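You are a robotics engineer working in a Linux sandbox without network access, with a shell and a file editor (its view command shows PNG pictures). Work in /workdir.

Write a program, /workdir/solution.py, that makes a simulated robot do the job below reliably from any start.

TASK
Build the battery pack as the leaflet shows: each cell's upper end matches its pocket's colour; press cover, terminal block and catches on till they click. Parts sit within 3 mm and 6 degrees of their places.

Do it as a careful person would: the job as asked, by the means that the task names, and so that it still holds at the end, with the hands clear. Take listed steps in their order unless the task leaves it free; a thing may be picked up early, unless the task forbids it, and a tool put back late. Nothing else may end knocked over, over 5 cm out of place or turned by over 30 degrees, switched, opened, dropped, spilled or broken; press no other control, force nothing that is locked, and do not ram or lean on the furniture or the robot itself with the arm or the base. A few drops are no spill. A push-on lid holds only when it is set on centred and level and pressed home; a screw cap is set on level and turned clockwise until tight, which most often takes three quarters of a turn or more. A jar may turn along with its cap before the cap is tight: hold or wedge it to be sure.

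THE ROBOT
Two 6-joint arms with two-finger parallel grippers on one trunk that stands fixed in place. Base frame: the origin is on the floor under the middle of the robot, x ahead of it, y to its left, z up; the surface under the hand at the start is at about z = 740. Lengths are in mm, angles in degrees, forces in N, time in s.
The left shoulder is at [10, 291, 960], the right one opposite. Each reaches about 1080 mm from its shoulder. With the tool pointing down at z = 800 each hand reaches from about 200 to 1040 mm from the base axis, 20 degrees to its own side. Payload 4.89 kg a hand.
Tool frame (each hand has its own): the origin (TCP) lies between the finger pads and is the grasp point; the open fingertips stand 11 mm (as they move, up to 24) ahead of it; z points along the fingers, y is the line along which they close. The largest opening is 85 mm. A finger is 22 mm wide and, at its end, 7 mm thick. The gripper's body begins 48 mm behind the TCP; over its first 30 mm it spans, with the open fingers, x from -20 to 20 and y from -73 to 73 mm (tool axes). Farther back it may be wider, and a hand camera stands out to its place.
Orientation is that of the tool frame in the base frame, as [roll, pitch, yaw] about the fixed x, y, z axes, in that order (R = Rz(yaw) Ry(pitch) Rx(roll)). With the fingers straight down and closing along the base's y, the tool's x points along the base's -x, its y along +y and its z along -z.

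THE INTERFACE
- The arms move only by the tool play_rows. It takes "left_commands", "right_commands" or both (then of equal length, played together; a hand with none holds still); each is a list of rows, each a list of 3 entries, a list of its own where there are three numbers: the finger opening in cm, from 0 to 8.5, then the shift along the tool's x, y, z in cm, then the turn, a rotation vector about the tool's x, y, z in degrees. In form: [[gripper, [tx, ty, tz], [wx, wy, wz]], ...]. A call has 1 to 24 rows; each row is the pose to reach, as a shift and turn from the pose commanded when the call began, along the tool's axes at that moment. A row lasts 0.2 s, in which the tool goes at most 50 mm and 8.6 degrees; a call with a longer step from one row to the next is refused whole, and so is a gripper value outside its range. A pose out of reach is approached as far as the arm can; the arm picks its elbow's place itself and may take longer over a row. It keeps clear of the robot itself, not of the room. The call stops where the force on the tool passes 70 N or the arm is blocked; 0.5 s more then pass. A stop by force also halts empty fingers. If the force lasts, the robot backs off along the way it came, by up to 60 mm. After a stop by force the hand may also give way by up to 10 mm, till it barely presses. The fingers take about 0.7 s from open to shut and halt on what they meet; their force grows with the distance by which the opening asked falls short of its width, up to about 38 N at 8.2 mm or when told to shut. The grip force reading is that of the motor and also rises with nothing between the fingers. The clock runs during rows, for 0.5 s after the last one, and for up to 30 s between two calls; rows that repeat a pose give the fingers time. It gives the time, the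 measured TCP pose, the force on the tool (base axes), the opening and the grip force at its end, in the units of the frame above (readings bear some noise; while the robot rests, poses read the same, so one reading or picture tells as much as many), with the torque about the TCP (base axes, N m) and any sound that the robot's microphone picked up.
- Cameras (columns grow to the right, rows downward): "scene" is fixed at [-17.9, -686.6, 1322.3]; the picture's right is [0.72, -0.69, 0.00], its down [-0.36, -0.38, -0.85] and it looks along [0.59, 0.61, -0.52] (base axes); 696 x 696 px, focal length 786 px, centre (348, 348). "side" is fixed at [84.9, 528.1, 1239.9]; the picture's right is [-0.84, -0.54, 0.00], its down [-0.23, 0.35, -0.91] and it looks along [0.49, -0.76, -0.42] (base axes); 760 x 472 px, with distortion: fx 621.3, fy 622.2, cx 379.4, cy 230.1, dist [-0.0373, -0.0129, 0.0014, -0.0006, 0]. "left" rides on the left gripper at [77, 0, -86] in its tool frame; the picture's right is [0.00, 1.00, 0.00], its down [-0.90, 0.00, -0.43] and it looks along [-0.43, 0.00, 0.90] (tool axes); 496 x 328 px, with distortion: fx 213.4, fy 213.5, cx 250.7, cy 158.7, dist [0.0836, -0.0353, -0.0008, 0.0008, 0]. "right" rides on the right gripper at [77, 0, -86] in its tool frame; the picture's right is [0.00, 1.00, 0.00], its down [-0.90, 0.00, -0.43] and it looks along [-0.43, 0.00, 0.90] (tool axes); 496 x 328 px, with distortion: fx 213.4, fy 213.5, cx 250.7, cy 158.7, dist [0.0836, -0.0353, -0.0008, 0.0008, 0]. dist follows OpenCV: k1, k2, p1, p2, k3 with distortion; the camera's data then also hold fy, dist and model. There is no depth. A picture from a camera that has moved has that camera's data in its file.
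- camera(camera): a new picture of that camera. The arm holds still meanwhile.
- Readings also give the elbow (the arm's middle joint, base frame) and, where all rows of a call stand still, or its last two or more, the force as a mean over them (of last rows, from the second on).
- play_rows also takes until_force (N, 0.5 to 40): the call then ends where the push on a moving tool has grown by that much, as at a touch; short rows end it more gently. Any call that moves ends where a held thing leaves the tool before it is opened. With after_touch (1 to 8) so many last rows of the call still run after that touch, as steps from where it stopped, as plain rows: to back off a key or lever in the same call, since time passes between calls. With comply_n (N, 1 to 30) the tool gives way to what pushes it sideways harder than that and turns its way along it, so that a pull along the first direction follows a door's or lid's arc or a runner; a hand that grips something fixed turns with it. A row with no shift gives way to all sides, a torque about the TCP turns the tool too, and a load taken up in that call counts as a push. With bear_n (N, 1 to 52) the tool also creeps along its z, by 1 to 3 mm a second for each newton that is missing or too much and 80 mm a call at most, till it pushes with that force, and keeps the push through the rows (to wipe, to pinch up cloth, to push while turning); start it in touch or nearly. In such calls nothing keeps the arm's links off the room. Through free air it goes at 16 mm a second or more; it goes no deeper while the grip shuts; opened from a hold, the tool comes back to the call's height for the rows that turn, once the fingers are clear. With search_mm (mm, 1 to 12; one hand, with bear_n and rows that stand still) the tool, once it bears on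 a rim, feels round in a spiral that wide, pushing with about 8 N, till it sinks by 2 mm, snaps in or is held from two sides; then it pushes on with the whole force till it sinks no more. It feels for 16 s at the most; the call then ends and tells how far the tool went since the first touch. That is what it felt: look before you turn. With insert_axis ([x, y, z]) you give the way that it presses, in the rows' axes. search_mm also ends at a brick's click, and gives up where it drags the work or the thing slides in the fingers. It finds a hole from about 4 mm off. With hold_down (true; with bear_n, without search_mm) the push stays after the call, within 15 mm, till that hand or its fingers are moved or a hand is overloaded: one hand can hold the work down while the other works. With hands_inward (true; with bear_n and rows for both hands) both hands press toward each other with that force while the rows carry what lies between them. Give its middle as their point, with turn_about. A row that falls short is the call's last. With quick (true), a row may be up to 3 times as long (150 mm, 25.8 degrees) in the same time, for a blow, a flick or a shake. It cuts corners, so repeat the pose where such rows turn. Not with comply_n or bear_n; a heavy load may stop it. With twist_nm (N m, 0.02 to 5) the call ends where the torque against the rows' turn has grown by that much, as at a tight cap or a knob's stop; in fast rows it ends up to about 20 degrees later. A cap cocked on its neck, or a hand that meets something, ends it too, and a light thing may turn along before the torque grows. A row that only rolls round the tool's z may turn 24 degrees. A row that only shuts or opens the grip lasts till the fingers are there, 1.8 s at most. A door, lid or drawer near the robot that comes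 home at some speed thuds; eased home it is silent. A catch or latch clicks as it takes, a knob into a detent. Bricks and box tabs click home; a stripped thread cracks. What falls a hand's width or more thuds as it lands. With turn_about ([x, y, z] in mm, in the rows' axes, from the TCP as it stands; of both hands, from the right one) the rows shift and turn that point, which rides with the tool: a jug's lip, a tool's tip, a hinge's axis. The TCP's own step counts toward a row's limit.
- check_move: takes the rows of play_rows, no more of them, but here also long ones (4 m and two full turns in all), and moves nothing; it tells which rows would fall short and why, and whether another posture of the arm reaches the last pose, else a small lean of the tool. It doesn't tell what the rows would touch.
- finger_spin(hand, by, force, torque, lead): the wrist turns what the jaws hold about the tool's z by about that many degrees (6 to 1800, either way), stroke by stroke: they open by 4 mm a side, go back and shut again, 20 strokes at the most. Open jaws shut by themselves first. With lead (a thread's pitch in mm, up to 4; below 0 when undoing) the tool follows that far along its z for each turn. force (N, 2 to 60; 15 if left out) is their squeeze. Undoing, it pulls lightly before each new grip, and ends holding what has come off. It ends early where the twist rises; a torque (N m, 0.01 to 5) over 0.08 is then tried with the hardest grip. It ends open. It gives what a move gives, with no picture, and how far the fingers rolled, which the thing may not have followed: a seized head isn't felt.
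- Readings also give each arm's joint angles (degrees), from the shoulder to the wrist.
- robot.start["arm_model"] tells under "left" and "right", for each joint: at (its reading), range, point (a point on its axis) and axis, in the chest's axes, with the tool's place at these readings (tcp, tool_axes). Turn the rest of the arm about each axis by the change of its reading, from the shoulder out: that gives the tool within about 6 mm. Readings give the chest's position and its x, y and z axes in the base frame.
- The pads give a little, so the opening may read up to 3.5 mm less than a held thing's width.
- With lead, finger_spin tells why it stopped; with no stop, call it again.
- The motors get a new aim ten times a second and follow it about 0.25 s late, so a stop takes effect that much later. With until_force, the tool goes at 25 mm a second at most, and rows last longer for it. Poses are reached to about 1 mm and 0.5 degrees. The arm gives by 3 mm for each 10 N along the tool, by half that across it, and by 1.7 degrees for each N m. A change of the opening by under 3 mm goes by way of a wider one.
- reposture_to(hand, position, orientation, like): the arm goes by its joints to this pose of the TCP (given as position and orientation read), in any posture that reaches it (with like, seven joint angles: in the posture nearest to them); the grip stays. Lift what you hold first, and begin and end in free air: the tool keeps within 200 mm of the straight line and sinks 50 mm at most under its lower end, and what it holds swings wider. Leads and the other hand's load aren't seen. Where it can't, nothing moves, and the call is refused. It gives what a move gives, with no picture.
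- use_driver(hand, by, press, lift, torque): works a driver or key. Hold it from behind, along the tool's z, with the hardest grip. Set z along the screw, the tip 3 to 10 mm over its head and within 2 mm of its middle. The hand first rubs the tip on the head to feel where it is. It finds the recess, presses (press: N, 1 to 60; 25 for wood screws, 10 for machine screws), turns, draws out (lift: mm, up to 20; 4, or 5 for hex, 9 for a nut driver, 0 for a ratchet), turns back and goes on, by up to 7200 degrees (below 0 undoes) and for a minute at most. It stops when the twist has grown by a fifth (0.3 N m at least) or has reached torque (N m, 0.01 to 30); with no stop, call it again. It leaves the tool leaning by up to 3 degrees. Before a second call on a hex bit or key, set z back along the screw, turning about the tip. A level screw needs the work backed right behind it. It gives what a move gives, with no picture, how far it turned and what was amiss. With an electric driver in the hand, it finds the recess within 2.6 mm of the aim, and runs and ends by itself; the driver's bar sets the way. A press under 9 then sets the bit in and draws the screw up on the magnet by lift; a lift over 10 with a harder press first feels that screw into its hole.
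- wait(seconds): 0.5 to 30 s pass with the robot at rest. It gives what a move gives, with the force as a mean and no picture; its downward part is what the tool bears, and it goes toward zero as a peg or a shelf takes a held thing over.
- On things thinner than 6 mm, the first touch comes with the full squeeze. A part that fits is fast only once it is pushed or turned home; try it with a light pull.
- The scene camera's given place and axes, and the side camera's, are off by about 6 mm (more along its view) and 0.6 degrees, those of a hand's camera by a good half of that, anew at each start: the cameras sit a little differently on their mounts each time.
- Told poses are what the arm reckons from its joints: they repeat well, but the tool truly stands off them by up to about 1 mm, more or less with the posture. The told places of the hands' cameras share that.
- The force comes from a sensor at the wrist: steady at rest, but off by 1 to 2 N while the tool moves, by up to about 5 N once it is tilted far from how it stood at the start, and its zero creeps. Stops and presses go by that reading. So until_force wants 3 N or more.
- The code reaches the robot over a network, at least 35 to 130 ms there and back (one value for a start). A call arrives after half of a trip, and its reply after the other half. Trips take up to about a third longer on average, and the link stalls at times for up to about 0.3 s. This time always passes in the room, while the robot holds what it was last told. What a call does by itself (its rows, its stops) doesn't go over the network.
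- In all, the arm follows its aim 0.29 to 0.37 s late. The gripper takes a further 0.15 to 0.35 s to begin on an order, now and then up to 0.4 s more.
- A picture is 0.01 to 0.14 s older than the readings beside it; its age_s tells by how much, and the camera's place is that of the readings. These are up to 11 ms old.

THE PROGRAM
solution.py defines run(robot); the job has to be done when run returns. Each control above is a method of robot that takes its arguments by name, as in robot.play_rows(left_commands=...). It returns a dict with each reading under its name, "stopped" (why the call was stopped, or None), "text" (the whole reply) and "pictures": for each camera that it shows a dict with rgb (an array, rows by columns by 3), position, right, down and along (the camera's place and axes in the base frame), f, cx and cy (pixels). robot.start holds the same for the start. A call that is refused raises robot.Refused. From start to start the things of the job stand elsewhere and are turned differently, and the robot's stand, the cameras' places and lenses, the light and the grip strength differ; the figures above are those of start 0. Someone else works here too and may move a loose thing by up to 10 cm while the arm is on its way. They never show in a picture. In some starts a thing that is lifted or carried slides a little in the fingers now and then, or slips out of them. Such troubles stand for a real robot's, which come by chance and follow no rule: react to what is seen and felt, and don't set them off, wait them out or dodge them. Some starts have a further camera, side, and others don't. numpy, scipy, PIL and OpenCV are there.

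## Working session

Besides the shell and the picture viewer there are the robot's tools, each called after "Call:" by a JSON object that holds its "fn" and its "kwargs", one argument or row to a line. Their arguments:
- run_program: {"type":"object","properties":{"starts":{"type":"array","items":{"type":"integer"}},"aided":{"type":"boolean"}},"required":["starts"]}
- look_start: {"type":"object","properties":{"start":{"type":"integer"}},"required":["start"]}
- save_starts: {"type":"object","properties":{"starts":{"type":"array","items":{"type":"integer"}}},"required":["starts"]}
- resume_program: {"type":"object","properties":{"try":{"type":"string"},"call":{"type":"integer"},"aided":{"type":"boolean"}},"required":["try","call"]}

Start 0 reads:
time: 0.0
left_position: [554.3, 83.2, 1025.7]
left_orientation: [180.0, 0.0, 180.0]
left_ft_force: [0.0, 0.0, 0.0]
left_ft_torque: [0.0, 0.0, 0.0]
left_finger_gap: 85.3
left_grasp_force: 0.1
left_joint angles: [21.3, 14.3, 0.0, 91.1, 105.4, 90.0, 21.3]
left_elbow: [155.1, 375.1, 1372.0]
right_position: [590.8, -380.2, 1074.8]
right_orientation: [-179.9, 0.1, 180.0]
right_ft_force: [0.0, 0.0, 0.0]
right_ft_torque: [0.0, 0.0, 0.0]
right_finger_gap: 85.3
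right_grasp_force: 0.0
right_joint angles: [-10.3, 3.9, 0.0, 96.1, 100.1, 90.1, -10.2]
right_elbow: [89.9, -418.0, 1384.0]
chest position: [0.2, -0.1, 960.0]
chest axes: [[1.0, 0.0004, 0.0], [-0.0004, 1.0, 0.0], [0.0, 0.0, 1.0]]
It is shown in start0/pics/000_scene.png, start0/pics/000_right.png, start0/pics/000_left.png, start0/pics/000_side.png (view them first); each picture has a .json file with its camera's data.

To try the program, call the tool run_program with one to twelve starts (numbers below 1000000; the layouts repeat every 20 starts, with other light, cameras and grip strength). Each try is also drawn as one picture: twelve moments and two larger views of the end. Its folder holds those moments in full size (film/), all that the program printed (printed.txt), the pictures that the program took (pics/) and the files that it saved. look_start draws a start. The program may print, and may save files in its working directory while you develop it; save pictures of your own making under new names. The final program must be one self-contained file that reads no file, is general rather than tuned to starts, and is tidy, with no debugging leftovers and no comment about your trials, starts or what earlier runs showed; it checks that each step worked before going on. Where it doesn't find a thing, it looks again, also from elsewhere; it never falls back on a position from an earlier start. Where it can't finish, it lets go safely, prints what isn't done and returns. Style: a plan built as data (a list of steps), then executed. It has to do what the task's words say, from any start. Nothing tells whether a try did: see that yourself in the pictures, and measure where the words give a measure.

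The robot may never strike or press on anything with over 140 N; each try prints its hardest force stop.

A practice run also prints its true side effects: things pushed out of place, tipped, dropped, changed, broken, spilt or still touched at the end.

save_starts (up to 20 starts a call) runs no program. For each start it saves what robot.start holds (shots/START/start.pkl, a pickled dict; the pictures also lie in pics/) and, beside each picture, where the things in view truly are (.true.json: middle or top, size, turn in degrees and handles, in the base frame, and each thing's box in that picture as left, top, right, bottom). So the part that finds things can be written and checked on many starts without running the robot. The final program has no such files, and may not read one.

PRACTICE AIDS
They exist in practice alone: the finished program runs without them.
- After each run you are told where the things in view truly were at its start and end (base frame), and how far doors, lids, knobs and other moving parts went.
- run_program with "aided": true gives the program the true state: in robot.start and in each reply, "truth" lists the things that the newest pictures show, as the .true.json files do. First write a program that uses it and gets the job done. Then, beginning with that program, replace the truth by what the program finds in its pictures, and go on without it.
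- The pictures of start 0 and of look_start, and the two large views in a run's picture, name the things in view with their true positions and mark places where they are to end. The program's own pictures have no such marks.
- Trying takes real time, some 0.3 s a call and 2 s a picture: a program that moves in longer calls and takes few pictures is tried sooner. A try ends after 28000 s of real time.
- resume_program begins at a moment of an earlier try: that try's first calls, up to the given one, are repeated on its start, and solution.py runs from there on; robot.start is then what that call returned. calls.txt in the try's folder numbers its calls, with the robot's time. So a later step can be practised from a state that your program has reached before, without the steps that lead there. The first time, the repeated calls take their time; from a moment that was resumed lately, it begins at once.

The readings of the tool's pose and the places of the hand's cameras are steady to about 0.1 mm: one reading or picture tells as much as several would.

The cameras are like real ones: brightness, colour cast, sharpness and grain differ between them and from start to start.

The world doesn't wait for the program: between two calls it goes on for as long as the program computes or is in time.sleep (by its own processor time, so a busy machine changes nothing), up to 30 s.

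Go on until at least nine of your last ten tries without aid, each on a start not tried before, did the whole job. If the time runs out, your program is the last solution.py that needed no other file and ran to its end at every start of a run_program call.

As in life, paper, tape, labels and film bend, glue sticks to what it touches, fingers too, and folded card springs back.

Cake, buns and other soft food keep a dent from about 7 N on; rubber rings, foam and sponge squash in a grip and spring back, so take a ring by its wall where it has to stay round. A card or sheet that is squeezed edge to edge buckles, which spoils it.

```bash
cd /workdir; ls -laR . | head -50; cat start0/pics/*.json; nproc; free -g
```

```text
.:
total 16
drwxr-xr-x  4 agent agent 4096 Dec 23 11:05 .
drwxr-xr-x 22 root  root  4096 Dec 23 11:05 ..
drwxr-xr-x  2 agent agent 4096 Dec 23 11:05 pics
drwxr-xr-x  3 agent agent 4096 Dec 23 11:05 start0

./pics:
total 8
drwxr-xr-x 2 agent agent 4096 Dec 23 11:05 .
drwxr-xr-x 4 agent agent 4096 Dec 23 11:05 ..

./start0:
total 12
drwxr-xr-x 3 agent agent 4096 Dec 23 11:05 .
drwxr-xr-x 4 agent agent 4096 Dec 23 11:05 ..
drwxr-xr-x 2 agent agent 4096 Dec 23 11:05 pics

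./start0/pics:
total 1828
drwxr-xr-x 2 agent agent   4096 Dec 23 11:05 .
drwxr-xr-x 3 agent agent   4096 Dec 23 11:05 ..
-rw-r--r-- 1 agent agent    270 Jan  1  1970 000_left.json
-rw-r--r-- 1 agent agent 275068 Jan  1  1970 000_left.png
-rw-r--r-- 1 agent agent    274 Jan  1  1970 000_right.json
-rw-r--r-- 1 agent agent 265950 Jan  1  1970 000_right.png
-rw-r--r-- 1 agent agent    197 Jan  1  1970 000_scene.json
-rw-r--r-- 1 agent agent 789178 Jan  1  1970 000_scene.png
-rw-r--r-- 1 agent agent    274 Jan  1  1970 000_side.json
-rw-r--r-- 1 agent agent 510805 Jan  1  1970 000_side.png
{"position": [477.8, 84.6, 1112.0], "right": [-0.0007, 1.0, -0.0014], "down": [0.903, 0.0012, 0.4297], "along": [0.4297, -0.001, -0.903], "f": 213.4, "cx": 250.7, "cy": 158.7, "fy": 213.5, "dist": [0.0836, -0.0353, -0.0008, 0.0008, 0], "model": "radial", "age_s": 0.083}{"position": [513.5, -380.5, 1161.2], "right": [0.0001, 1.0, -0.0037], "down": [0.9019, 0.0016, 0.4318], "along": [0.4318, -0.0034, -0.9019], "f": 213.4, "cx": 250.7, "cy": 158.7, "fy": 213.5, "dist": [0.0836, -0.0353, -0.0008, 0.0008, 0], "model": "radial", "age_s": 0.077}{"position": [-17.9, -686.6, 1322.3], "right": [0.7195, -0.6945, 0.0], "down": [-0.3622, -0.3753, -0.8532], "along": [0.5925, 0.6139, -0.5216], "f": 786.5, "cx": 348.0, "cy": 348.0, "age_s": 0.084}{"position": [84.9, 528.1, 1239.9], "right": [-0.8406, -0.5417, 0.0], "down": [-0.2288, 0.355, -0.9065], "along": [0.491, -0.7619, -0.4223], "f": 621.3, "cx": 379.4, "cy": 230.1, "fy": 622.2, "dist": [-0.0373, -0.0129, 0.0014, -0.0006, 0], "model": "radial", "age_s": 0.082}2
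               total        used        free      shared  buff/cache   available
Mem:               3           0           3           0           0           3
Swap:              0           0           0
```

View /workdir/start0/pics/000_scene.png

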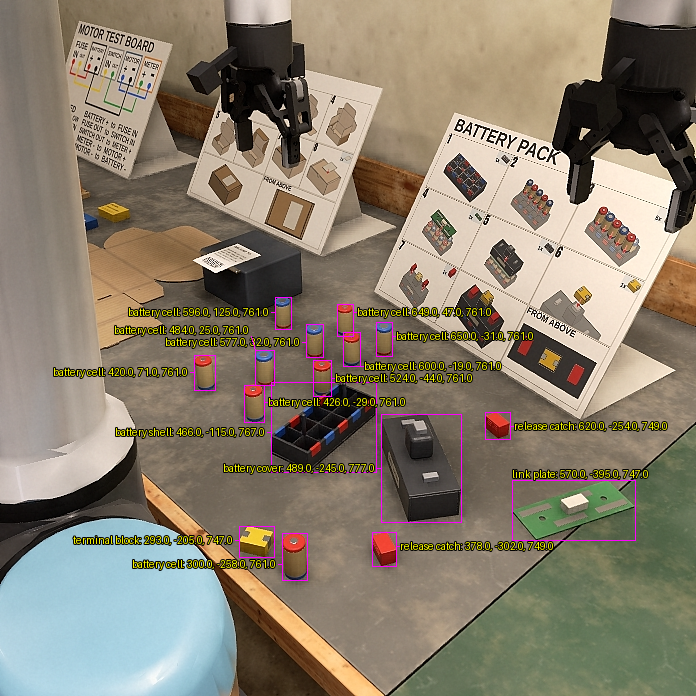

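View /workdir/start0/pics/000_right.png

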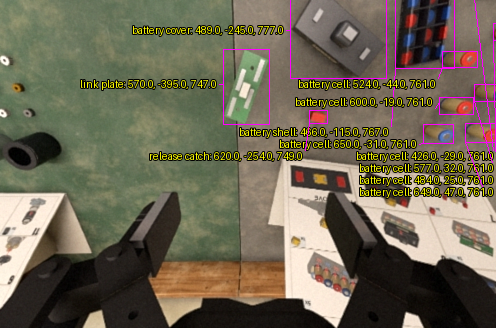

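View /workdir/start0/pics/000_left.png

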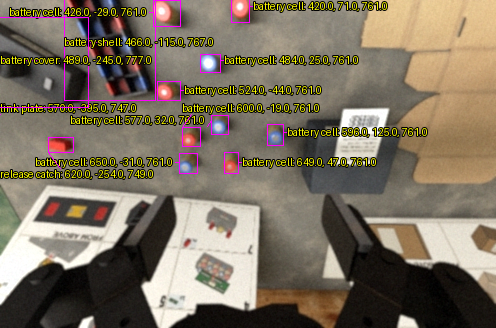

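View /workdir/start0/pics/000_side.png

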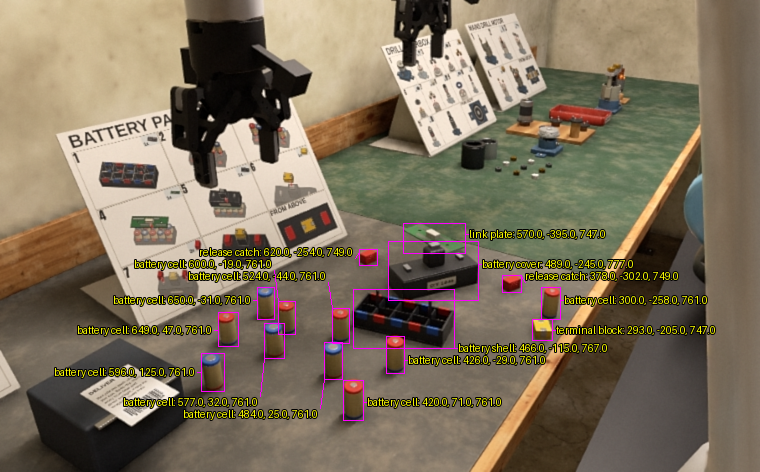

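Call:
{"fn": "save_starts", "kwargs": {
  "starts": [0,1,2,3,4,5,6,7,8,9,10,11,12,13,14,15,16,17,18,19]
}}

```text
shots/0: start.pkl, pics/000_scene.true.json, pics/000_right.true.json, pics/000_left.true.json, pics/000_side.true.json
shots/1: start.pkl, pics/000_scene.true.json, pics/000_right.true.json, pics/000_left.true.json, pics/000_side.true.json
shots/2: start.pkl, pics/000_scene.true.json, pics/000_right.true.json, pics/000_left.true.json, pics/000_side.true.json
shots/3: start.pkl, pics/000_scene.true.json, pics/000_right.true.json, pics/000_left.true.json, pics/000_side.true.json
shots/4: start.pkl, pics/000_scene.true.json, pics/000_right.true.json, pics/000_left.true.json, pics/000_side.true.json
shots/5: start.pkl, pics/000_scene.true.json, pics/000_right.true.json, pics/000_left.true.json, pics/000_side.true.json
shots/6: start.pkl, pics/000_scene.true.json, pics/000_right.true.json, pics/000_left.true.json, pics/000_side.true.json
shots/7: start.pkl, pics/000_scene.true.json, pics/000_right.true.json, pics/000_left.true.json, pics/000_side.true.json
shots/8: start.pkl, pics/000_scene.true.json, pics/000_right.true.json, pics/000_left.true.json, pics/000_side.true.json
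shots/9: start.pkl, pics/000_scene.true.json, pics/000_right.true.json, pics/000_left.true.json, pics/000_side.true.json
shots/10: start.pkl, pics/000_scene.true.json, pics/000_right.true.json, pics/000_left.true.json, pics/000_side.true.json
shots/11: start.pkl, pics/000_scene.true.json, pics/000_right.true.json, pics/000_left.true.json, pics/000_side.true.json
shots/12: start.pkl, pics/000_scene.true.json, pics/000_right.true.json, pics/000_left.true.json, pics/000_side.true.json
shots/13: start.pkl, pics/000_scene.true.json, pics/000_right.true.json, pics/000_left.true.json, pics/000_side.true.json
shots/14: start.pkl, pics/000_scene.true.json, pics/000_right.true.json, pics/000_left.true.json, pics/000_side.true.json
shots/15: start.pkl, pics/000_scene.true.json, pics/000_right.true.json, pics/000_left.true.json, pics/000_side.true.json
shots/16: start.pkl, pics/000_scene.true.json, pics/000_right.true.json, pics/000_left.true.json, pics/000_side.true.json
shots/17: start.pkl, pics/000_scene.true.json, pics/000_right.true.json, pics/000_left.true.json, pics/000_side.true.json
shots/18: start.pkl, pics/000_scene.true.json, pics/000_right.true.json, pics/000_left.true.json, pics/000_side.true.json
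shots/19: start.pkl, pics/000_scene.true.json, pics/000_right.true.json, pics/000_left.true.json, pics/000_side.true.json
```

```bash
cd /workdir; ls shots shots/0 shots/0/pics; cat shots/0/pics/*scene*.true.json; python3 -c "
import pickle
d=pickle.load(open('shots/0/start.pkl','rb'))
for k,v in d.items():
    if k!='pictures': print(k,v)
"
```

```text
shots:
0
1
10
11
12
13
14
15
16
17
18
19
2
3
4
5
6
7
8
9

shots/0:
pics
start.pkl

shots/0/pics:
000_left.json
000_left.png
000_left.true.json
000_right.json
000_right.png
000_right.true.json
000_scene.json
000_scene.png
000_scene.true.json
000_side.json
000_side.png
000_side.true.json
{"time_s": 0.0, "things": [{"name": "battery shell", "centre": [466.0, -115.0, 767.0], "size": [134.0, 55.0, 54.0], "yaw": 11.0, "tilt": 0, "foot_top_z": [740.0, 794.0], "box": [271, 382, 376, 472]}, {"name": "battery cell", "centre": [524.0, -44.0, 761.0], "size": [22.0, 22.0, 43.0], "yaw": 152.0, "tilt": 0, "foot_top_z": [740.0, 783.0], "box": [313, 360, 331, 396]}, {"name": "battery cell", "centre": [650.0, -31.0, 761.0], "size": [22.0, 22.0, 43.0], "yaw": 125.0, "tilt": 180, "foot_top_z": [740.0, 783.0], "box": [376, 322, 392, 356]}, {"name": "battery cell", "centre": [420.0, 71.0, 761.0], "size": [22.0, 22.0, 43.0], "yaw": 26.0, "tilt": 0, "foot_top_z": [740.0, 783.0], "box": [194, 355, 215, 390]}, {"name": "battery cell", "centre": [426.0, -29.0, 761.0], "size": [22.0, 22.0, 43.0], "yaw": 83.0, "tilt": 0, "foot_top_z": [740.0, 783.0], "box": [244, 385, 264, 422]}, {"name": "battery cell", "centre": [577.0, 32.0, 761.0], "size": [22.0, 22.0, 43.0], "yaw": 108.0, "tilt": 180, "foot_top_z": [740.0, 783.0], "box": [306, 324, 323, 357]}, {"name": "battery cell", "centre": [600.0, -19.0, 761.0], "size": [22.0, 22.0, 43.0], "yaw": -91.0, "tilt":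 0, "foot_top_z": [740.0, 783.0], "box": [343, 332, 360, 366]}, {"name": "battery cell", "centre": [484.0, 25.0, 761.0], "size": [22.0, 22.0, 43.0], "yaw": 72.0, "tilt": 180, "foot_top_z": [740.0, 783.0], "box": [255, 350, 274, 385]}, {"name": "battery cell", "centre": [649.0, 47.0, 761.0], "size": [22.0, 22.0, 43.0], "yaw": -84.0, "tilt": 0, "foot_top_z": [740.0, 783.0], "box": [337, 304, 353, 336]}, {"name": "battery cell", "centre": [596.0, 125.0, 761.0], "size": [22.0, 22.0, 43.0], "yaw": 104.0, "tilt": 180, "foot_top_z": [740.0, 783.0], "box": [275, 297, 291, 329]}, {"name": "battery cell", "centre": [300.0, -258.0, 761.0], "size": [22.0, 22.0, 43.0], "yaw": 124.0, "tilt": 0, "foot_top_z": [740.0, 783.0], "box": [282, 533, 307, 580]}, {"name": "link plate", "centre": [570.0, -395.0, 747.0], "size": [124.0, 46.0, 14.0], "yaw": -21.0, "tilt": 0, "foot_top_z": [740.0, 753.0], "box": [512, 480, 635, 540]}, {"name": "battery cover", "centre": [489.0, -245.0, 777.0], "size": [134.0, 55.0, 74.0], "yaw": 57.0, "tilt": 0, "foot_top_z": [740.0, 813.0], "box": [381, 414, 461, 522]}, {"name": "terminal block", "centre": [293.0, -205.0, 747.0], "size": [28.0, 22.0, 15.0], "yaw": 120.0, "tilt": 0, "foot_top_z": [740.0, 755.0], "box": [239, 526, 274, 557]}, {"name": "release catch", "centre": [620.0, -254.0, 749.0], "size": [16.0, 26.0, 18.0], "yaw": 167.0, "tilt": 0, "foot_top_z": [740.0, 758.0], "box": [485, 412, 510, 439]}, {"name": "release catch", "centre": [378.0, -302.0, 749.0], "size": [16.0, 26.0, 18.0], "yaw": -24.0, "tilt": 0, "foot_top_z": [740.0, 758.0], "box": [372, 532, 396, 566]}]}stopped None
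text time: 0.0
left_position: [554.3, 83.2, 1025.7]
left_orientation: [180.0, 0.0, 180.0]
left_ft_force: [0.0, 0.0, 0.0]
left_ft_torque: [0.0, 0.0, 0.0]
left_finger_gap: 85.3
left_grasp_force: 0.1
left_joint angles: [21.3, 14.3, 0.0, 91.1, 105.4, 90.0, 21.3]
left_elbow: [155.1, 375.1, 1372.0]
right_position: [590.8, -380.2, 1074.8]
right_orientation: [-179.9, 0.1, 180.0]
right_ft_force: [0.0, 0.0, 0.0]
right_ft_torque: [0.0, 0.0, 0.0]
right_finger_gap: 85.3
right_grasp_force: 0.0
right_joint angles: [-10.3, 3.9, 0.0, 96.1, 100.1, 90.1, -10.2]
right_elbow: [89.9, -418.0, 1384.0]
chest position: [0.2, -0.1, 960.0]
chest axes: [[1.0, 0.0004, 0.0], [-0.0004, 1.0, 0.0], [0.0, 0.0, 1.0]]
time 0.0
left_position [554.3, 83.2, 1025.7]
left_orientation [180.0, 0.0, 180.0]
left_ft_force [0.0, 0.0, 0.0]
left_ft_torque [0.0, 0.0, 0.0]
left_finger_gap 85.3
left_grasp_force 0.1
left_joint angles [21.3, 14.3, 0.0, 91.1, 105.4, 90.0, 21.3]
left_elbow [155.1, 375.1, 1372.0]
right_position [590.8, -380.2, 1074.8]
right_orientation [-179.9, 0.1, 180.0]
right_ft_force [0.0, 0.0, 0.0]
right_ft_torque [0.0, 0.0, 0.0]
right_finger_gap 85.3
right_grasp_force 0.0
right_joint angles [-10.3, 3.9, 0.0, 96.1, 100.1, 90.1, -10.2]
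right_elbow [89.9, -418.0, 1384.0]
chest position [0.2, -0.1, 960.0]
chest axes [[1.0, 0.0004, 0.0], [-0.0004, 1.0, 0.0], [0.0, 0.0, 1.0]]
arm_model {'left': {'at': [21.33, 14.32, 0.0, 91.08, 105.4, 89.99, 21.34], 'range': [[-170.0, 170.0], [-95.0, 112.0], [0.0, 0.0], [2.0, 164.0], [-66.0, 273.0], [-170.0, 170.0], [-175.0, 175.0]], 'point': [[60.0, 420.0, 0.0], [9.8, 291.4, 0.0], [9.8, 291.4, 0.0], [155.4, 375.2, 411.8], [507.4, 237.8, 307.6], [461.2, 119.5, 307.6], [554.4, 83.1, 207.6]], 'axis': [[0.0, 0.0, -1.0], [0.3637, 0.9315, 0.0], [0.0, 0.0, 0.0], [0.3637, 0.9315, 0.0], [-0.3637, -0.9315, 0.0], [0.9315, -0.3637, -0.0002], [0.0002, 0.0001, 1.0]], 'slides': [False, False, False, False, False, False, False], 'tcp': [554.3, 83.1, 65.6], 'tool_axes': [[-1.0, -0.0001, 0.0002], [-0.0001, 1.0, -0.0001], [-0.0002, -0.0001, -1.0]]}, 'right': {'at': [-10.25, 3.87, 0.0, 96.07, 100.06, 90.12, -10.23], 'range': [[-170.0, 170.0], [-95.0, 112.0], [0.0, 0.0], [2.0, 164.0], [-66.0, 273.0], [-170.0, 170.0], [-175.0, 175.0]], 'point': [[60.0, -420.0, 0.0], [84.6, -284.2, 0.0], [84.6, -284.2, 0.0], [89.5, -418.2, 424.0], [469.4, -487.0, 356.4], [492.0, -362.0, 356.4], [590.6, -380.0, 256.6]], 'axis': [[0.0, 0.0, 1.0], [0.178, 0.984, 0.0], [0.0, 0.0, 0.0], [0.178, 0.984, 0.0], [-0.178, -0.984, 0.0], [-0.984, 0.178, -0.0021], [0.0017, -0.0024, -1.0]], 'slides': [False, False, False, False, False, False, False], 'tcp': [590.8, -380.4, 114.5], 'tool_axes': [[-1.0, 0.0005, -0.0017], [0.0005, 1.0, -0.0024], [0.0017, -0.0024, -1.0]]}}
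```

```bash
cd /workdir; mkdir -p dev; cat > dev/ov.py <<'E'
import pickle,json,glob,numpy as np,cv2
for s in range(20):
    d=pickle.load(open(f'shots/{s}/start.pkl','rb'))
    T={}
    for f in glob.glob(f'shots/{s}/pics/*.true.json'):
        for t in json.load(open(f))['things']:
            T[(t['name'],tuple(t['centre']))]=t
    print('==',s,d['left_position'],d['left_orientation'],d['right_position'],d['right_orientation'],d['chest position'],d['chest axes'][0])
    for c,p in d['pictures'].items():
        print('   ',c,p['rgb'].shape,np.round(p['position']),p['f'],p.get('dist'),p.get('model'))
    cells=[t for t in T.values() if t['name']=='battery cell']
    print('   cells',[(int(t['centre'][0]),int(t['centre'][1]),int(t['centre'][2]),t['tilt']) for t in cells])
    print('   ',[(t['name'],t['centre'],t['size'],t['yaw'],t['tilt']) for t in T.values() if t['name']!='battery cell'])
E
python3 dev/ov.py
```

```text
== 0 [554.3, 83.2, 1025.7] [180.0, 0.0, 180.0] [590.8, -380.2, 1074.8] [-179.9, 0.1, 180.0] [0.2, -0.1, 960.0] [1.0, 0.0004, 0.0]
    scene (696, 696, 3) [ -18. -687. 1322.] 786.5 None None
    right (328, 496, 3) [ 514. -380. 1161.] 213.4 [ 0.0836 -0.0353 -0.0008  0.0008  0.    ] radial
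    left (328, 496, 3) [ 478.   85. 1112.] 213.4 [ 0.0836 -0.0353 -0.0008  0.0008  0.    ] radial
    side (472, 760, 3) [  85.  528. 1240.] 621.3 [-0.0373 -0.0129  0.0014 -0.0006  0.    ] radial
   cells [(524, -44, 761, 0), (650, -31, 761, 180), (420, 71, 761, 0), (426, -29, 761, 0), (577, 32, 761, 180), (600, -19, 761, 0), (484, 25, 761, 180), (649, 47, 761, 0), (596, 125, 761, 180), (300, -258, 761, 0)]
    [('battery shell', [466.0, -115.0, 767.0], [134.0, 55.0, 54.0], 11.0, 0), ('link plate', [570.0, -395.0, 747.0], [124.0, 46.0, 14.0], -21.0, 0), ('battery cover', [489.0, -245.0, 777.0], [134.0, 55.0, 74.0], 57.0, 0), ('terminal block', [293.0, -205.0, 747.0], [28.0, 22.0, 15.0], 120.0, 0), ('release catch', [620.0, -254.0, 749.0], [16.0, 26.0, 18.0], 167.0, 0), ('release catch', [378.0, -302.0, 749.0], [16.0, 26.0, 18.0], -24.0, 0)]
== 1 [543.4, 138.2, 1069.6] [-180.0, 0.0, -180.0] [591.6, -291.3, 1065.6] [-180.0, 0.0, 180.0] [0.2, 0.1, 960.0] [1.0, 0.0, 0.0]
    scene (696, 696, 3) [-162. -856. 1526.] 956.1 None None
    right (328, 496, 3) [ 515. -292. 1152.] 213.4 [ 0.0836 -0.0353 -0.0008  0.0008  0.    ] radial
    left (328, 496, 3) [ 466.  139. 1156.] 213.4 [ 0.0836 -0.0353 -0.0008  0.0008  0.    ] radial
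    side (472, 760, 3) [ 404. -876. 1125.] 596.0 [-0.0373 -0.0129  0.0014 -0.0006  0.    ] radial
   cells [(631, 103, 761, 0), (694, -54, 761, 180), (416, 32, 761, 0), (362, -195, 761, 0), (595, 36, 761, 180), (509, -66, 761, 0), (647, -11, 761, 180), (390, -104, 761, 0), (525, 146, 761, 180), (405, -171, 761, 0)]
    [('battery shell', [586.0, -108.0, 767.0], [134.0, 55.0, 54.0], -81.0, 0), ('link plate', [437.0, -301.0, 747.0], [124.0, 46.0, 14.0], 79.0, 0), ('battery cover', [670.0, -188.0, 777.0], [134.0, 55.0, 74.0], 91.0, 0), ('terminal block', [455.0, -200.0, 747.0], [28.0, 22.0, 15.0], 153.0, 0), ('release catch', [540.0, -235.0, 749.0], [16.0, 26.0, 18.0], -105.0, 0), ('release catch', [552.0, 91.0, 749.0], [16.0, 26.0, 18.0], -31.0, 0)]
== 2 [608.2, 274.4, 1064.4] [-179.9, -0.1, -179.9] [607.7, -237.3, 1034.2] [180.0, 0.0, 180.0] [-0.0, -0.1, 959.9] [1.0, 0.0, 0.0]
    scene (696, 696, 3) [ 271.  554. 1398.] 836.4 None None
    right (328, 496, 3) [ 530. -237. 1121.] 213.4 [ 0.0836 -0.0353 -0.0008  0.0008  0.    ] radial
    left (328, 496, 3) [ 532.  276. 1151.] 213.4 [ 0.0836 -0.0353 -0.0008  0.0008  0.    ] radial
    side (472, 760, 3) [ 162. -664. 1068.] 574.7 [-0.0373 -0.0129  0.0014 -0.0006  0.    ] radial
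   cells [(383, -93, 761, 0), (585, 218, 761, 180), (541, 154, 761, 0), (475, -29, 761, 0), (486, 209, 761, 180), (652, -6, 761, 0), (395, 57, 761, 180), (419, 5, 761, 0), (535, 239, 761, 180), (439, 124, 761, 0)]
    [('battery shell', [568.0, 79.0, 767.0], [134.0, 55.0, 54.0], 9.0, 0), ('link plate', [452.0, -146.0, 747.0], [124.0, 46.0, 14.0], -106.0, 0), ('battery cover', [574.0, -159.0, 777.0], [134.0, 55.0, 74.0], -123.0, 0), ('terminal block', [560.0, -27.0, 747.0], [28.0, 22.0, 15.0], -154.0, 0), ('release catch', [383.0, -184.0, 749.0], [16.0, 26.0, 18.0], -155.0, 0), ('release catch', [456.0, -258.0, 749.0], [16.0, 26.0, 18.0], -169.0, 0)]
== 3 [543.1, 296.7, 1060.8] [-180.0, 0.0, 180.0] [603.9, -246.6, 991.3] [180.0, 0.0, 180.0] [-0.2, -0.1, 960.0] [1.0, 0.0, 0.0]
    scene (696, 696, 3) [ 667.  846. 1701.] 956.1 None None
    right (328, 496, 3) [ 527. -247. 1078.] 213.4 [ 0.0836 -0.0353 -0.0008  0.0008  0.    ] radial
    left (328, 496, 3) [ 466.  297. 1147.] 213.4 [ 0.0836 -0.0353 -0.0008  0.0008  0.    ] radial
    side (472, 760, 3) [ 314.  807. 1119.] 621.3 [-0.0373 -0.0129  0.0014 -0.0006  0.    ] radial
   cells [(362, 40, 761, 0), (607, 217, 761, 180), (428, 195, 761, 0), (418, 103, 761, 0), (538, 230, 761, 180), (297, 222, 761, 0), (347, 158, 761, 180), (383, 210, 761, 0), (444, 148, 761, 180), (560, 123, 761, 0)]
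    [('battery shell', [381.0, -78.0, 767.0], [134.0, 55.0, 54.0], -112.0, 0), ('link plate', [571.0, 3.0, 747.0], [124.0, 46.0, 14.0], -106.0, 0), ('battery cover', [523.0, -162.0, 777.0], [134.0, 55.0, 74.0], -47.0, 0), ('terminal block', [256.0, 19.0, 747.0], [28.0, 22.0, 15.0], 26.0, 0), ('release catch', [489.0, 69.0, 749.0], [16.0, 26.0, 18.0], -114.0, 0), ('release catch', [314.0, -184.0, 749.0], [16.0, 26.0, 18.0], -7.0, 0)]
== 4 [549.9, 110.1, 1089.7] [180.0, 0.0, -179.9] [631.4, -364.5, 1028.4] [-179.9, 0.1, -179.9] [-0.0, 0.0, 959.9] [1.0, 0.0004, 0.0]
    scene (696, 696, 3) [ 149. -762. 1455.] 830.0 None None
    right (328, 496, 3) [ 555. -364. 1115.] 213.4 [ 0.0836 -0.0353 -0.0008  0.0008  0.    ] radial
    left (328, 496, 3) [ 473.  109. 1176.] 213.4 [ 0.0836 -0.0353 -0.0008  0.0008  0.    ] radial
    side (472, 760, 3) [-100.  852. 1362.] 621.3 [-0.0373 -0.0129  0.0014 -0.0006  0.    ] radial
   cells [(430, 126, 761, 0), (617, 64, 761, 180), (346, 29, 761, 0), (444, -231, 761, 0), (538, -7, 761, 180), (639, -96, 761, 0), (398, 13, 761, 180), (404, -278, 761, 0), (485, -3, 761, 180), (655, -13, 761, 0)]
    [('battery shell', [507.0, -93.0, 767.0], [134.0, 55.0, 54.0], -158.0, 0), ('link plate', [384.0, -390.0, 747.0], [124.0, 46.0, 14.0], 157.0, 0), ('battery cover', [523.0, -248.0, 777.0], [134.0, 55.0, 74.0], -92.0, 0), ('terminal block', [374.0, -89.0, 747.0], [28.0, 22.0, 15.0], -86.0, 0), ('release catch', [620.0, -177.0, 749.0], [16.0, 26.0, 18.0], 56.0, 0), ('release catch', [706.0, -338.0, 749.0], [16.0, 26.0, 18.0], 156.0, 0)]
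== 5 [599.0, 248.4, 1076.4] [-180.0, 0.0, 180.0] [617.8, -312.1, 1019.4] [180.0, 0.0, -180.0] [-0.1, -0.1, 960.2] [1.0, 0.0, 0.0]
    scene (696, 696, 3) [  70.  549. 1416.] 850.1 None None
    right (328, 496, 3) [ 540. -313. 1106.] 213.4 [ 0.0836 -0.0353 -0.0008  0.0008  0.    ] radial
    left (328, 496, 3) [ 522.  250. 1163.] 213.4 [ 0.0836 -0.0353 -0.0008  0.0008  0.    ] radial
    side (472, 760, 3) [   33. -1083.  1356.] 621.3 [-0.0373 -0.0129  0.0014 -0.0006  0.    ] radial
   cells [(608, 86, 761, 0), (528, 31, 761, 180), (432, -106, 761, 0), (264, 166, 761, 0), (552, 136, 761, 180), (483, 12, 761, 0), (463, 60, 761, 180), (363, -64, 761, 0), (357, 169, 761, 180), (452, 130, 761, 0)]
    [('battery shell', [341.0, 79.0, 767.0], [134.0, 55.0, 54.0], -162.0, 0), ('link plate', [332.0, -289.0, 747.0], [124.0, 46.0, 14.0], -160.0, 0), ('battery cover', [577.0, -175.0, 777.0], [134.0, 55.0, 74.0], -152.0, 0), ('terminal block', [331.0, -114.0, 747.0], [28.0, 22.0, 15.0], 105.0, 0), ('release catch', [452.0, -199.0, 749.0], [16.0, 26.0, 18.0], -128.0, 0), ('release catch', [593.0, 23.0, 749.0], [16.0, 26.0, 18.0], -165.0, 0)]
== 6 [585.8, 346.0, 1056.6] [180.0, 0.0, -179.9] [549.1, -110.7, 1081.4] [-180.0, 0.1, 180.0] [-0.0, -0.0, 960.0] [1.0, 0.0004, 0.0]
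    scene (696, 696, 3) [ 260. -569. 1455.] 654.2 None None
    right (328, 496, 3) [ 472. -112. 1168.] 213.4 [ 0.0836 -0.0353 -0.0008  0.0008  0.    ] radial
    left (328, 496, 3) [ 508.  347. 1143.] 213.4 [ 0.0836 -0.0353 -0.0008  0.0008  0.    ] radial
    side (472, 760, 3) [ 341.  865. 1125.] 621.3 [-0.0373 -0.0129  0.0014 -0.0006  0.    ] radial
   cells [(495, 169, 761, 0), (619, 246, 761, 180), (692, 197, 761, 0), (608, -15, 761, 0), (608, 153, 761, 180), (521, 96, 761, 0), (556, 181, 761, 180), (506, 304, 761, 0), (570, 253, 761, 180), (401, 16, 761, 0)]
    [('battery shell', [627.0, 71.0, 767.0], [134.0, 55.0, 54.0], 15.0, 0), ('link plate', [606.0, -176.0, 747.0], [124.0, 46.0, 14.0], 89.0, 0), ('battery cover', [427.0, -78.0, 777.0], [134.0, 55.0, 74.0], -178.0, 0), ('terminal block', [711.0, -15.0, 747.0], [28.0, 22.0, 15.0], 63.0, 0), ('release catch', [505.0, -219.0, 749.0], [16.0, 26.0, 18.0], -21.0, 0), ('release catch', [682.0, -135.0, 749.0], [16.0, 26.0, 18.0], 49.0, 0)]
== 7 [540.1, 150.7, 1002.2] [180.0, 0.0, -180.0] [638.7, -335.3, 1003.8] [180.0, -0.1, -179.9] [-0.1, 0.0, 959.9] [1.0, 0.0004, 0.0]
    scene (696, 696, 3) [ -71. -930. 1490.] 879.2 None None
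    right (328, 496, 3) [ 561. -335. 1090.] 213.4 [ 0.0836 -0.0353 -0.0008  0.0008  0.    ] radial
    left (328, 496, 3) [ 465.  151. 1088.] 213.4 [ 0.0836 -0.0353 -0.0008  0.0008  0.    ] radial
    side (472, 760, 3) [ 371.  737. 1227.] 585.9 [-0.0373 -0.0129  0.0014 -0.0006  0.    ] radial
   cells [(586, 66, 761, 0), (663, 72, 761, 180), (372, 94, 761, 0), (585, 12, 761, 0), (580, 179, 761, 180), (688, -31, 761, 0), (532, 37, 761, 180), (330, 7, 761, 0), (499, 256, 761, 180), (423, 183, 761, 0)]
    [('battery shell', [443.0, -37.0, 767.0], [134.0, 55.0, 54.0], 177.0, 0), ('link plate', [361.0, -202.0, 747.0], [124.0, 46.0, 14.0], -119.0, 0), ('battery cover', [568.0, -191.0, 777.0], [134.0, 55.0, 74.0], -81.0, 0), ('terminal block', [678.0, -244.0, 747.0], [28.0, 22.0, 15.0], -92.0, 0), ('release catch', [620.0, -29.0, 749.0], [16.0, 26.0, 18.0], -95.0, 0), ('release catch', [661.0, -193.0, 749.0], [16.0, 26.0, 18.0], 115.0, 0)]
== 8 [581.6, 263.1, 1058.1] [-180.0, 0.0, 179.9] [675.6, -263.4, 1063.9] [180.0, 0.0, 179.9] [-0.1, 0.2, 960.0] [1.0, 0.0, 0.0]
    scene (696, 696, 3) [1135.  246. 1618.] 685.2 None None
    right (328, 496, 3) [ 598. -264. 1150.] 213.4 [ 0.0836 -0.0353 -0.0008  0.0008  0.    ] radial
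    left (328, 496, 3) [ 506.  264. 1144.] 213.4 [ 0.0836 -0.0353 -0.0008  0.0008  0.    ] radial
    side (472, 760, 3) [-103. -923. 1191.] 621.3 [-0.0373 -0.0129  0.0014 -0.0006  0.    ] radial
   cells [(695, 93, 761, 0), (861, 187, 761, 180), (877, 17, 761, 0), (647, -3, 761, 0), (739, 149, 761, 180), (567, 59, 761, 0), (771, 101, 761, 180), (836, 66, 761, 0), (649, 116, 761, 180), (926, -11, 761, 0)]
    [('battery shell', [753.0, -42.0, 767.0], [134.0, 55.0, 54.0], -99.0, 0), ('link plate', [885.0, -268.0, 747.0], [124.0, 46.0, 14.0], 42.0, 0), ('battery cover', [865.0, -112.0, 777.0], [134.0, 55.0, 74.0], -103.0, 0), ('terminal block', [637.0, -291.0, 747.0], [28.0, 22.0, 15.0], -147.0, 0), ('release catch', [602.0, -107.0, 749.0], [16.0, 26.0, 18.0], 161.0, 0), ('release catch', [592.0, -157.0, 749.0], [16.0, 26.0, 18.0], -70.0, 0)]
== 9 [541.6, 145.2, 1088.2] [179.9, 0.1, -180.0] [656.2, -415.3, 1084.2] [-180.0, 0.0, 180.0] [-0.0, -0.0, 959.7] [1.0, 0.0, 0.0]
    scene (696, 696, 3) [ 120. -682. 1463.] 700.3 None None
    right (328, 496, 3) [ 579. -416. 1171.] 213.4 [ 0.0836 -0.0353 -0.0008  0.0008  0.    ] radial
    left (328, 496, 3) [ 464.  146. 1174.] 213.4 [ 0.0836 -0.0353 -0.0008  0.0008  0.    ] radial
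    side (472, 760, 3) [   74. -1226.  1156.] 621.3 [-0.0373 -0.0129  0.0014 -0.0006  0.    ] radial
   cells [(395, -5, 761, 0), (595, 56, 761, 180), (626, -88, 761, 0), (690, 199, 761, 0), (542, 121, 761, 180), (613, -26, 761, 0), (476, 40, 761, 180), (381, 102, 761, 0), (421, 68, 761, 180), (422, 146, 761, 0)]
    [('battery shell', [504.0, -54.0, 767.0], [134.0, 55.0, 54.0], 2.0, 0), ('link plate', [393.0, -245.0, 747.0], [124.0, 46.0, 14.0], -72.0, 0), ('battery cover', [658.0, -317.0, 777.0], [134.0, 55.0, 74.0], 78.0, 0), ('terminal block', [577.0, -233.0, 747.0], [28.0, 22.0, 15.0], -140.0, 0), ('release catch', [564.0, -312.0, 749.0], [16.0, 26.0, 18.0], -34.0, 0), ('release catch', [494.0, -154.0, 749.0], [16.0, 26.0, 18.0], 43.0, 0)]
== 10 [538.5, 156.6, 1023.4] [180.0, 0.0, -180.0] [580.8, -444.3, 1056.2] [-180.0, 0.0, 180.0] [0.0, -0.1, 960.1] [1.0, 0.0, 0.0]
    scene (696, 696, 3) [ 264. -830. 1315.] 709.4 None None
    right (328, 496, 3) [ 504. -445. 1143.] 213.4 [ 0.0836 -0.0353 -0.0008  0.0008  0.    ] radial
    left (328, 496, 3) [ 461.  158. 1110.] 213.4 [ 0.0836 -0.0353 -0.0008  0.0008  0.    ] radial
    side (472, 760, 3) [  70.  544. 1110.] 621.3 [-0.0373 -0.0129  0.0014 -0.0006  0.    ] radial
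   cells [(708, 21, 761, 0), (602, -10, 761, 180), (426, -79, 761, 0), (657, 147, 761, 0), (677, -40, 761, 180), (504, 145, 761, 0), (643, -104, 761, 180), (603, 131, 761, 0), (483, 0, 761, 180), (711, -147, 761, 0)]
    [('battery shell', [530.0, -93.0, 767.0], [134.0, 55.0, 54.0], 165.0, 0), ('link plate', [439.0, -223.0, 747.0], [124.0, 46.0, 14.0], -89.0, 0), ('battery cover', [541.0, -292.0, 777.0], [134.0, 55.0, 74.0], 62.0, 0), ('terminal block', [497.0, 79.0, 747.0], [28.0, 22.0, 15.0], -99.0, 0), ('release catch', [661.0, -283.0, 749.0], [16.0, 26.0, 18.0], -52.0, 0), ('release catch', [717.0, -353.0, 749.0], [16.0, 26.0, 18.0], -177.0, 0)]
== 11 [588.0, 411.9, 1025.1] [-180.0, 0.0, 180.0] [685.2, -265.3, 1002.3] [180.0, 0.0, 180.0] [-0.0, -0.0, 959.9] [1.0, 0.0, 0.0]
    scene (696, 696, 3) [ 868. -197. 1644.] 669.5 None None
    right (328, 496, 3) [ 608. -264. 1089.] 213.4 [ 0.0836 -0.0353 -0.0008  0.0008  0.    ] radial
    left (328, 496, 3) [ 512.  410. 1112.] 213.4 [ 0.0836 -0.0353 -0.0008  0.0008  0.    ] radial
    side (472, 760, 3) [ 161. -764. 1282.] 621.3 [-0.0373 -0.0129  0.0014 -0.0006  0.    ] radial
   cells [(373, 273, 761, 0), (487, 185, 761, 180), (259, 97, 761, 0), (308, 133, 761, 0), (616, 199, 761, 180), (326, 300, 761, 0), (441, 194, 761, 180), (575, 180, 761, 0), (446, 327, 761, 180), (412, 88, 761, 0)]
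    [('battery shell', [293.0, -89.0, 767.0], [134.0, 55.0, 54.0], -52.0, 0), ('link plate', [428.0, -56.0, 747.0], [124.0, 46.0, 14.0], -81.0, 0), ('battery cover', [554.0, -13.0, 777.0], [134.0, 55.0, 74.0], 56.0, 0), ('terminal block', [368.0, 140.0, 747.0], [28.0, 22.0, 15.0], -110.0, 0), ('release catch', [422.0, 148.0, 749.0], [16.0, 26.0, 18.0], -66.0, 0), ('release catch', [576.0, -187.0, 749.0], [16.0, 26.0, 18.0], -165.0, 0)]
== 12 [536.5, 162.9, 1081.9] [-179.9, 0.1, -180.0] [517.4, -216.1, 1031.0] [-180.0, 0.0, 180.0] [-0.0, -0.0, 960.1] [1.0, 0.0, 0.0]
    scene (696, 696, 3) [ 956. -323. 1493.] 781.1 None None
    right (328, 496, 3) [ 440. -217. 1118.] 213.4 [ 0.0836 -0.0353 -0.0008  0.0008  0.    ] radial
    left (328, 496, 3) [ 460.  164. 1168.] 213.4 [ 0.0836 -0.0353 -0.0008  0.0008  0.    ] radial
    side (472, 760, 3) [ 108. -744. 1039.] 621.3 [-0.0373 -0.0129  0.0014 -0.0006  0.    ] radial
   cells [(519, 48, 761, 0), (657, 135, 761, 180), (426, 60, 761, 0), (612, 237, 761, 0), (707, 83, 761, 180), (555, 152, 761, 0), (537, 100, 761, 180), (629, 52, 761, 0), (438, 154, 761, 180), (641, -56, 761, 0)]
    [('battery shell', [522.0, -67.0, 767.0], [134.0, 55.0, 54.0], -174.0, 0), ('link plate', [440.0, -181.0, 747.0], [124.0, 46.0, 14.0], 150.0, 0), ('battery cover', [578.0, -194.0, 777.0], [134.0, 55.0, 74.0], -80.0, 0), ('terminal block', [673.0, -142.0, 747.0], [28.0, 22.0, 15.0], -15.0, 0), ('release catch', [494.0, -274.0, 749.0], [16.0, 26.0, 18.0], 144.0, 0), ('release catch', [450.0, -287.0, 749.0], [16.0, 26.0, 18.0], 85.0, 0)]
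== 13 [598.5, 269.6, 1071.0] [180.0, 0.0, -179.9] [666.0, -208.7, 1036.7] [180.0, 0.0, 180.0] [-0.0, 0.1, 959.9] [1.0, 0.0, 0.0]
    scene (696, 696, 3) [ 204. -700. 1451.] 840.8 None None
    right (328, 496, 3) [ 588. -209. 1123.] 213.4 [ 0.0836 -0.0353 -0.0008  0.0008  0.    ] radial
    left (328, 496, 3) [ 523.  270. 1157.] 213.4 [ 0.0836 -0.0353 -0.0008  0.0008  0.    ] radial
    side (472, 760, 3) [ 180.  756. 1174.] 621.3 [-0.0373 -0.0129  0.0014 -0.0006  0.    ] radial
   cells [(508, 28, 761, 0), (733, 137, 761, 180), (591, -23, 761, 0), (718, -179, 761, 0), (648, 185, 761, 180), (700, 198, 761, 0), (630, 35, 761, 180), (541, 133, 761, 0), (462, 81, 761, 180), (497, -197, 761, 0)]
    [('battery shell', [431.0, 177.0, 767.0], [134.0, 55.0, 54.0], -154.0, 0), ('link plate', [591.0, -158.0, 747.0], [124.0, 46.0, 14.0], 107.0, 0), ('battery cover', [371.0, -283.0, 777.0], [134.0, 55.0, 74.0], 93.0, 0), ('terminal block', [706.0, 90.0, 747.0], [28.0, 22.0, 15.0], 90.0, 0), ('release catch', [682.0, -38.0, 749.0], [16.0, 26.0, 18.0], 136.0, 0), ('release catch', [402.0, -66.0, 749.0], [16.0, 26.0, 18.0], 1.0, 0)]
== 14 [647.0, 396.5, 1041.5] [-180.0, 0.1, -180.0] [704.7, -205.7, 984.7] [-179.9, -0.1, -179.9] [-0.1, 0.1, 960.0] [1.0, 0.0, 0.0]
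    scene (696, 696, 3) [  81.  773. 1349.] 749.8 None None
    right (328, 496, 3) [ 629. -205. 1071.] 213.4 [ 0.0836 -0.0353 -0.0008  0.0008  0.    ] radial
    left (328, 496, 3) [ 570.  395. 1128.] 213.4 [ 0.0836 -0.0353 -0.0008  0.0008  0.    ] radial
    side (472, 760, 3) [ 137. -649. 1266.] 621.3 [-0.0373 -0.0129  0.0014 -0.0006  0.    ] radial
   cells [(675, 315, 761, 0), (573, 296, 761, 180), (377, 110, 761, 0), (341, 196, 761, 0), (512, 252, 761, 180), (648, 172, 761, 0), (535, 200, 761, 180), (644, 99, 761, 0), (414, 197, 761, 180), (467, 298, 761, 0)]
    [('battery shell', [472.0, 94.0, 767.0], [134.0, 55.0, 54.0], -63.0, 0), ('link plate', [452.0, -101.0, 747.0], [124.0, 46.0, 14.0], -177.0, 0), ('battery cover', [600.0, -75.0, 777.0], [134.0, 55.0, 74.0], 40.0, 0), ('terminal block', [497.0, -31.0, 747.0], [28.0, 22.0, 15.0], -153.0, 0), ('release catch', [643.0, -174.0, 749.0], [16.0, 26.0, 18.0], 176.0, 0), ('release catch', [353.0, 29.0, 749.0], [16.0, 26.0, 18.0], -47.0, 0)]
== 15 [532.9, 328.1, 1068.9] [180.0, 0.0, 180.0] [591.3, -225.3, 1031.3] [180.0, 0.0, -180.0] [0.0, -0.2, 960.1] [1.0, 0.0, 0.0]
    scene (696, 696, 3) [ -33. -864. 1539.] 956.1 None None
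    right (328, 496, 3) [ 514. -226. 1118.] 213.4 [ 0.0836 -0.0353 -0.0008  0.0008  0.    ] radial
    left (328, 496, 3) [ 456.  329. 1155.] 213.4 [ 0.0836 -0.0353 -0.0008  0.0008  0.    ] radial
    side (472, 760, 3) [ 130.  818. 1150.] 621.3 [-0.0373 -0.0129  0.0014 -0.0006  0.    ] radial
   cells [(491, 74, 761, 0), (602, 256, 761, 180), (385, 326, 761, 0), (413, 31, 761, 0), (670, 109, 761, 180), (413, 93, 761, 0), (639, 173, 761, 180), (435, -48, 761, 0), (668, 249, 761, 180), (354, 129, 761, 0)]
    [('battery shell', [625.0, -13.0, 767.0], [134.0, 55.0, 54.0], -178.0, 0), ('link plate', [375.0, -137.0, 747.0], [124.0, 46.0, 14.0], -156.0, 0), ('battery cover', [520.0, -161.0, 777.0], [134.0, 55.0, 74.0], -95.0, 0), ('terminal block', [553.0, 92.0, 747.0], [28.0, 22.0, 15.0], -137.0, 0), ('release catch', [598.0, -83.0, 749.0], [16.0, 26.0, 18.0], -11.0, 0), ('release catch', [510.0, -25.0, 749.0], [16.0, 26.0, 18.0], 113.0, 0)]
== 16 [554.1, 277.2, 1002.7] [-180.0, 0.0, 180.0] [547.3, -121.4, 1076.1] [180.0, 0.0, -180.0] [-0.0, -0.1, 960.0] [1.0, 0.0, 0.0]
    scene (696, 696, 3) [ 900. -331. 1536.] 687.1 None None
    right (328, 496, 3) [ 471. -122. 1162.] 213.4 [ 0.0836 -0.0353 -0.0008  0.0008  0.    ] radial
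    left (328, 496, 3) [ 476.  277. 1089.] 213.4 [ 0.0836 -0.0353 -0.0008  0.0008  0.    ] radial
    side (472, 760, 3) [ 415.  808. 1203.] 621.3 [-0.0373 -0.0129  0.0014 -0.0006  0.    ] radial
   cells [(616, 67, 761, 0), (595, 240, 761, 180), (332, 175, 761, 0), (603, 10, 761, 0), (521, 200, 761, 180), (575, 166, 761, 0), (378, 100, 761, 180), (664, -45, 761, 0), (393, 189, 761, 180), (319, -28, 761, 0)]
    [('battery shell', [502.0, 64.0, 767.0], [134.0, 55.0, 54.0], -30.0, 0), ('link plate', [520.0, -143.0, 747.0], [124.0, 46.0, 14.0], 93.0, 0), ('battery cover', [635.0, -198.0, 777.0], [134.0, 55.0, 74.0], 74.0, 0), ('terminal block', [371.0, 6.0, 747.0], [28.0, 22.0, 15.0], 141.0, 0), ('release catch', [433.0, -55.0, 749.0], [16.0, 26.0, 18.0], -91.0, 0), ('release catch', [345.0, -78.0, 749.0], [16.0, 26.0, 18.0], 166.0, 0)]
== 17 [492.6, 337.6, 1048.0] [-180.0, 0.1, -180.0] [597.4, -132.7, 1068.3] [-180.0, 0.1, -179.9] [0.0, 0.3, 960.1] [1.0, 0.0, 0.0]
    scene (696, 696, 3) [ 195. -355. 1608.] 676.4 None None
    right (328, 496, 3) [ 521. -133. 1155.] 213.4 [ 0.0836 -0.0353 -0.0008  0.0008  0.    ] radial
    left (328, 496, 3) [ 415.  337. 1134.] 213.4 [ 0.0836 -0.0353 -0.0008  0.0008  0.    ] radial
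    side (472, 760, 3) [ 265.  857. 1109.] 621.3 [-0.0373 -0.0129  0.0014 -0.0006  0.    ] radial
   cells [(536, 29, 761, 0), (549, 267, 761, 180), (632, 30, 761, 0), (347, -56, 761, 0), (611, 213, 761, 180), (548, 204, 761, 0), (353, 76, 761, 180), (490, -18, 761, 0), (492, 189, 761, 180), (574, -54, 761, 0)]
    [('battery shell', [388.0, 293.0, 767.0], [134.0, 55.0, 54.0], 39.0, 0), ('link plate', [424.0, -138.0, 747.0], [124.0, 46.0, 14.0], 104.0, 0), ('battery cover', [577.0, -166.0, 777.0], [134.0, 55.0, 74.0], -127.0, 0), ('terminal block', [526.0, 119.0, 747.0], [28.0, 22.0, 15.0], 135.0, 0), ('release catch', [445.0, -4.0, 749.0], [16.0, 26.0, 18.0], 74.0, 0), ('release catch', [660.0, -64.0, 749.0], [16.0, 26.0, 18.0], 52.0, 0)]
== 18 [515.8, 534.7, 1050.9] [-180.0, 0.0, 179.9] [560.5, 18.7, 1016.4] [180.0, 0.1, -180.0] [-0.1, -0.0, 959.8] [1.0, 0.0, 0.0]
    scene (696, 696, 3) [ 124. -505. 1329.] 774.9 None None
    right (328, 496, 3) [ 484.   19. 1103.] 213.4 [ 0.0836 -0.0353 -0.0008  0.0008  0.    ] radial
    left (328, 496, 3) [ 438.  534. 1137.] 213.4 [ 0.0836 -0.0353 -0.0008  0.0008  0.    ] radial
    side (472, 760, 3) [ 246.  971. 1189.] 621.3 [-0.0373 -0.0129  0.0014 -0.0006  0.    ] radial
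   cells [(479, 39, 761, 0), (579, 201, 761, 180), (554, 280, 761, 0), (390, 180, 761, 0), (522, 236, 761, 180), (564, 156, 761, 0), (436, 237, 761, 180), (513, -33, 761, 0), (484, 350, 761, 180), (294, -101, 761, 0)]
    [('battery shell', [317.0, 334.0, 767.0], [134.0, 55.0, 54.0], -111.0, 0), ('link plate', [321.0, 52.0, 747.0], [124.0, 46.0, 14.0], 158.0, 0), ('battery cover', [429.0, -93.0, 777.0], [134.0, 55.0, 74.0], -115.0, 0), ('terminal block', [592.0, 77.0, 747.0], [28.0, 22.0, 15.0], -156.0, 0), ('release catch', [438.0, 119.0, 749.0], [16.0, 26.0, 18.0], -42.0, 0), ('release catch', [330.0, 160.0, 749.0], [16.0, 26.0, 18.0], -179.0, 0)]
== 19 [620.4, 350.1, 1080.1] [-180.0, 0.0, 179.9] [541.4, -144.4, 1052.9] [-180.0, 0.0, -180.0] [-0.1, -0.0, 959.9] [1.0, 0.0, 0.0]
    scene (696, 696, 3) [ 105. -657. 1341.] 648.6 None None
    right (328, 496, 3) [ 464. -144. 1140.] 213.4 [ 0.0836 -0.0353 -0.0008  0.0008  0.    ] radial
    left (328, 496, 3) [ 544.  350. 1166.] 213.4 [ 0.0836 -0.0353 -0.0008  0.0008  0.    ] radial
    side (472, 760, 3) [  -6. 1189. 1135.] 621.3 [-0.0373 -0.0129  0.0014 -0.0006  0.    ] radial
   cells [(463, 215, 761, 0), (630, 142, 761, 180), (350, 178, 761, 0), (404, 31, 761, 0), (563, 226, 761, 180), (440, 97, 761, 0), (530, 152, 761, 180), (595, 52, 761, 0), (585, 173, 761, 180), (519, 268, 761, 0)]
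    [('battery shell', [513.0, 13.0, 767.0], [134.0, 55.0, 54.0], -90.0, 0), ('link plate', [524.0, -147.0, 747.0], [124.0, 46.0, 14.0], -136.0, 0), ('battery cover', [346.0, -129.0, 777.0], [134.0, 55.0, 74.0], 49.0, 0), ('terminal block', [681.0, -230.0, 747.0], [28.0, 22.0, 15.0], -158.0, 0), ('release catch', [623.0, -6.0, 749.0], [16.0, 26.0, 18.0], -155.0, 0), ('release catch', [387.0, -27.0, 749.0], [16.0, 26.0, 18.0], -13.0, 0)]
```

```bash
cd /workdir; python3 -c "
import cv2,numpy as np
ims=[cv2.resize(cv2.imread(f'shots/{s}/pics/000_scene.png'),(500,500),interpolation=cv2.INTER_AREA) for s in range(20)]
cv2.imwrite('dev/m1.png',np.vstack([np.hstack(ims[i*4:i*4+4]) for i in range(3)]))
cv2.imwrite('dev/m2.png',np.vstack([np.hstack(ims[i*4:i*4+4]) for i in range(3,5)]))
im=cv2.imread('shots/0/pics/000_scene.png')
cv2.imwrite('dev/a.png',cv2.resize(im[100:430,360:696],None,fx=4,fy=4,interpolation=cv2.INTER_CUBIC))
cv2.imwrite('dev/b.png',cv2.resize(im[290:600,180:650],None,fx=3.5,fy=3.5,interpolation=cv2.INTER_CUBIC))
"
```

```text
(no output)
```

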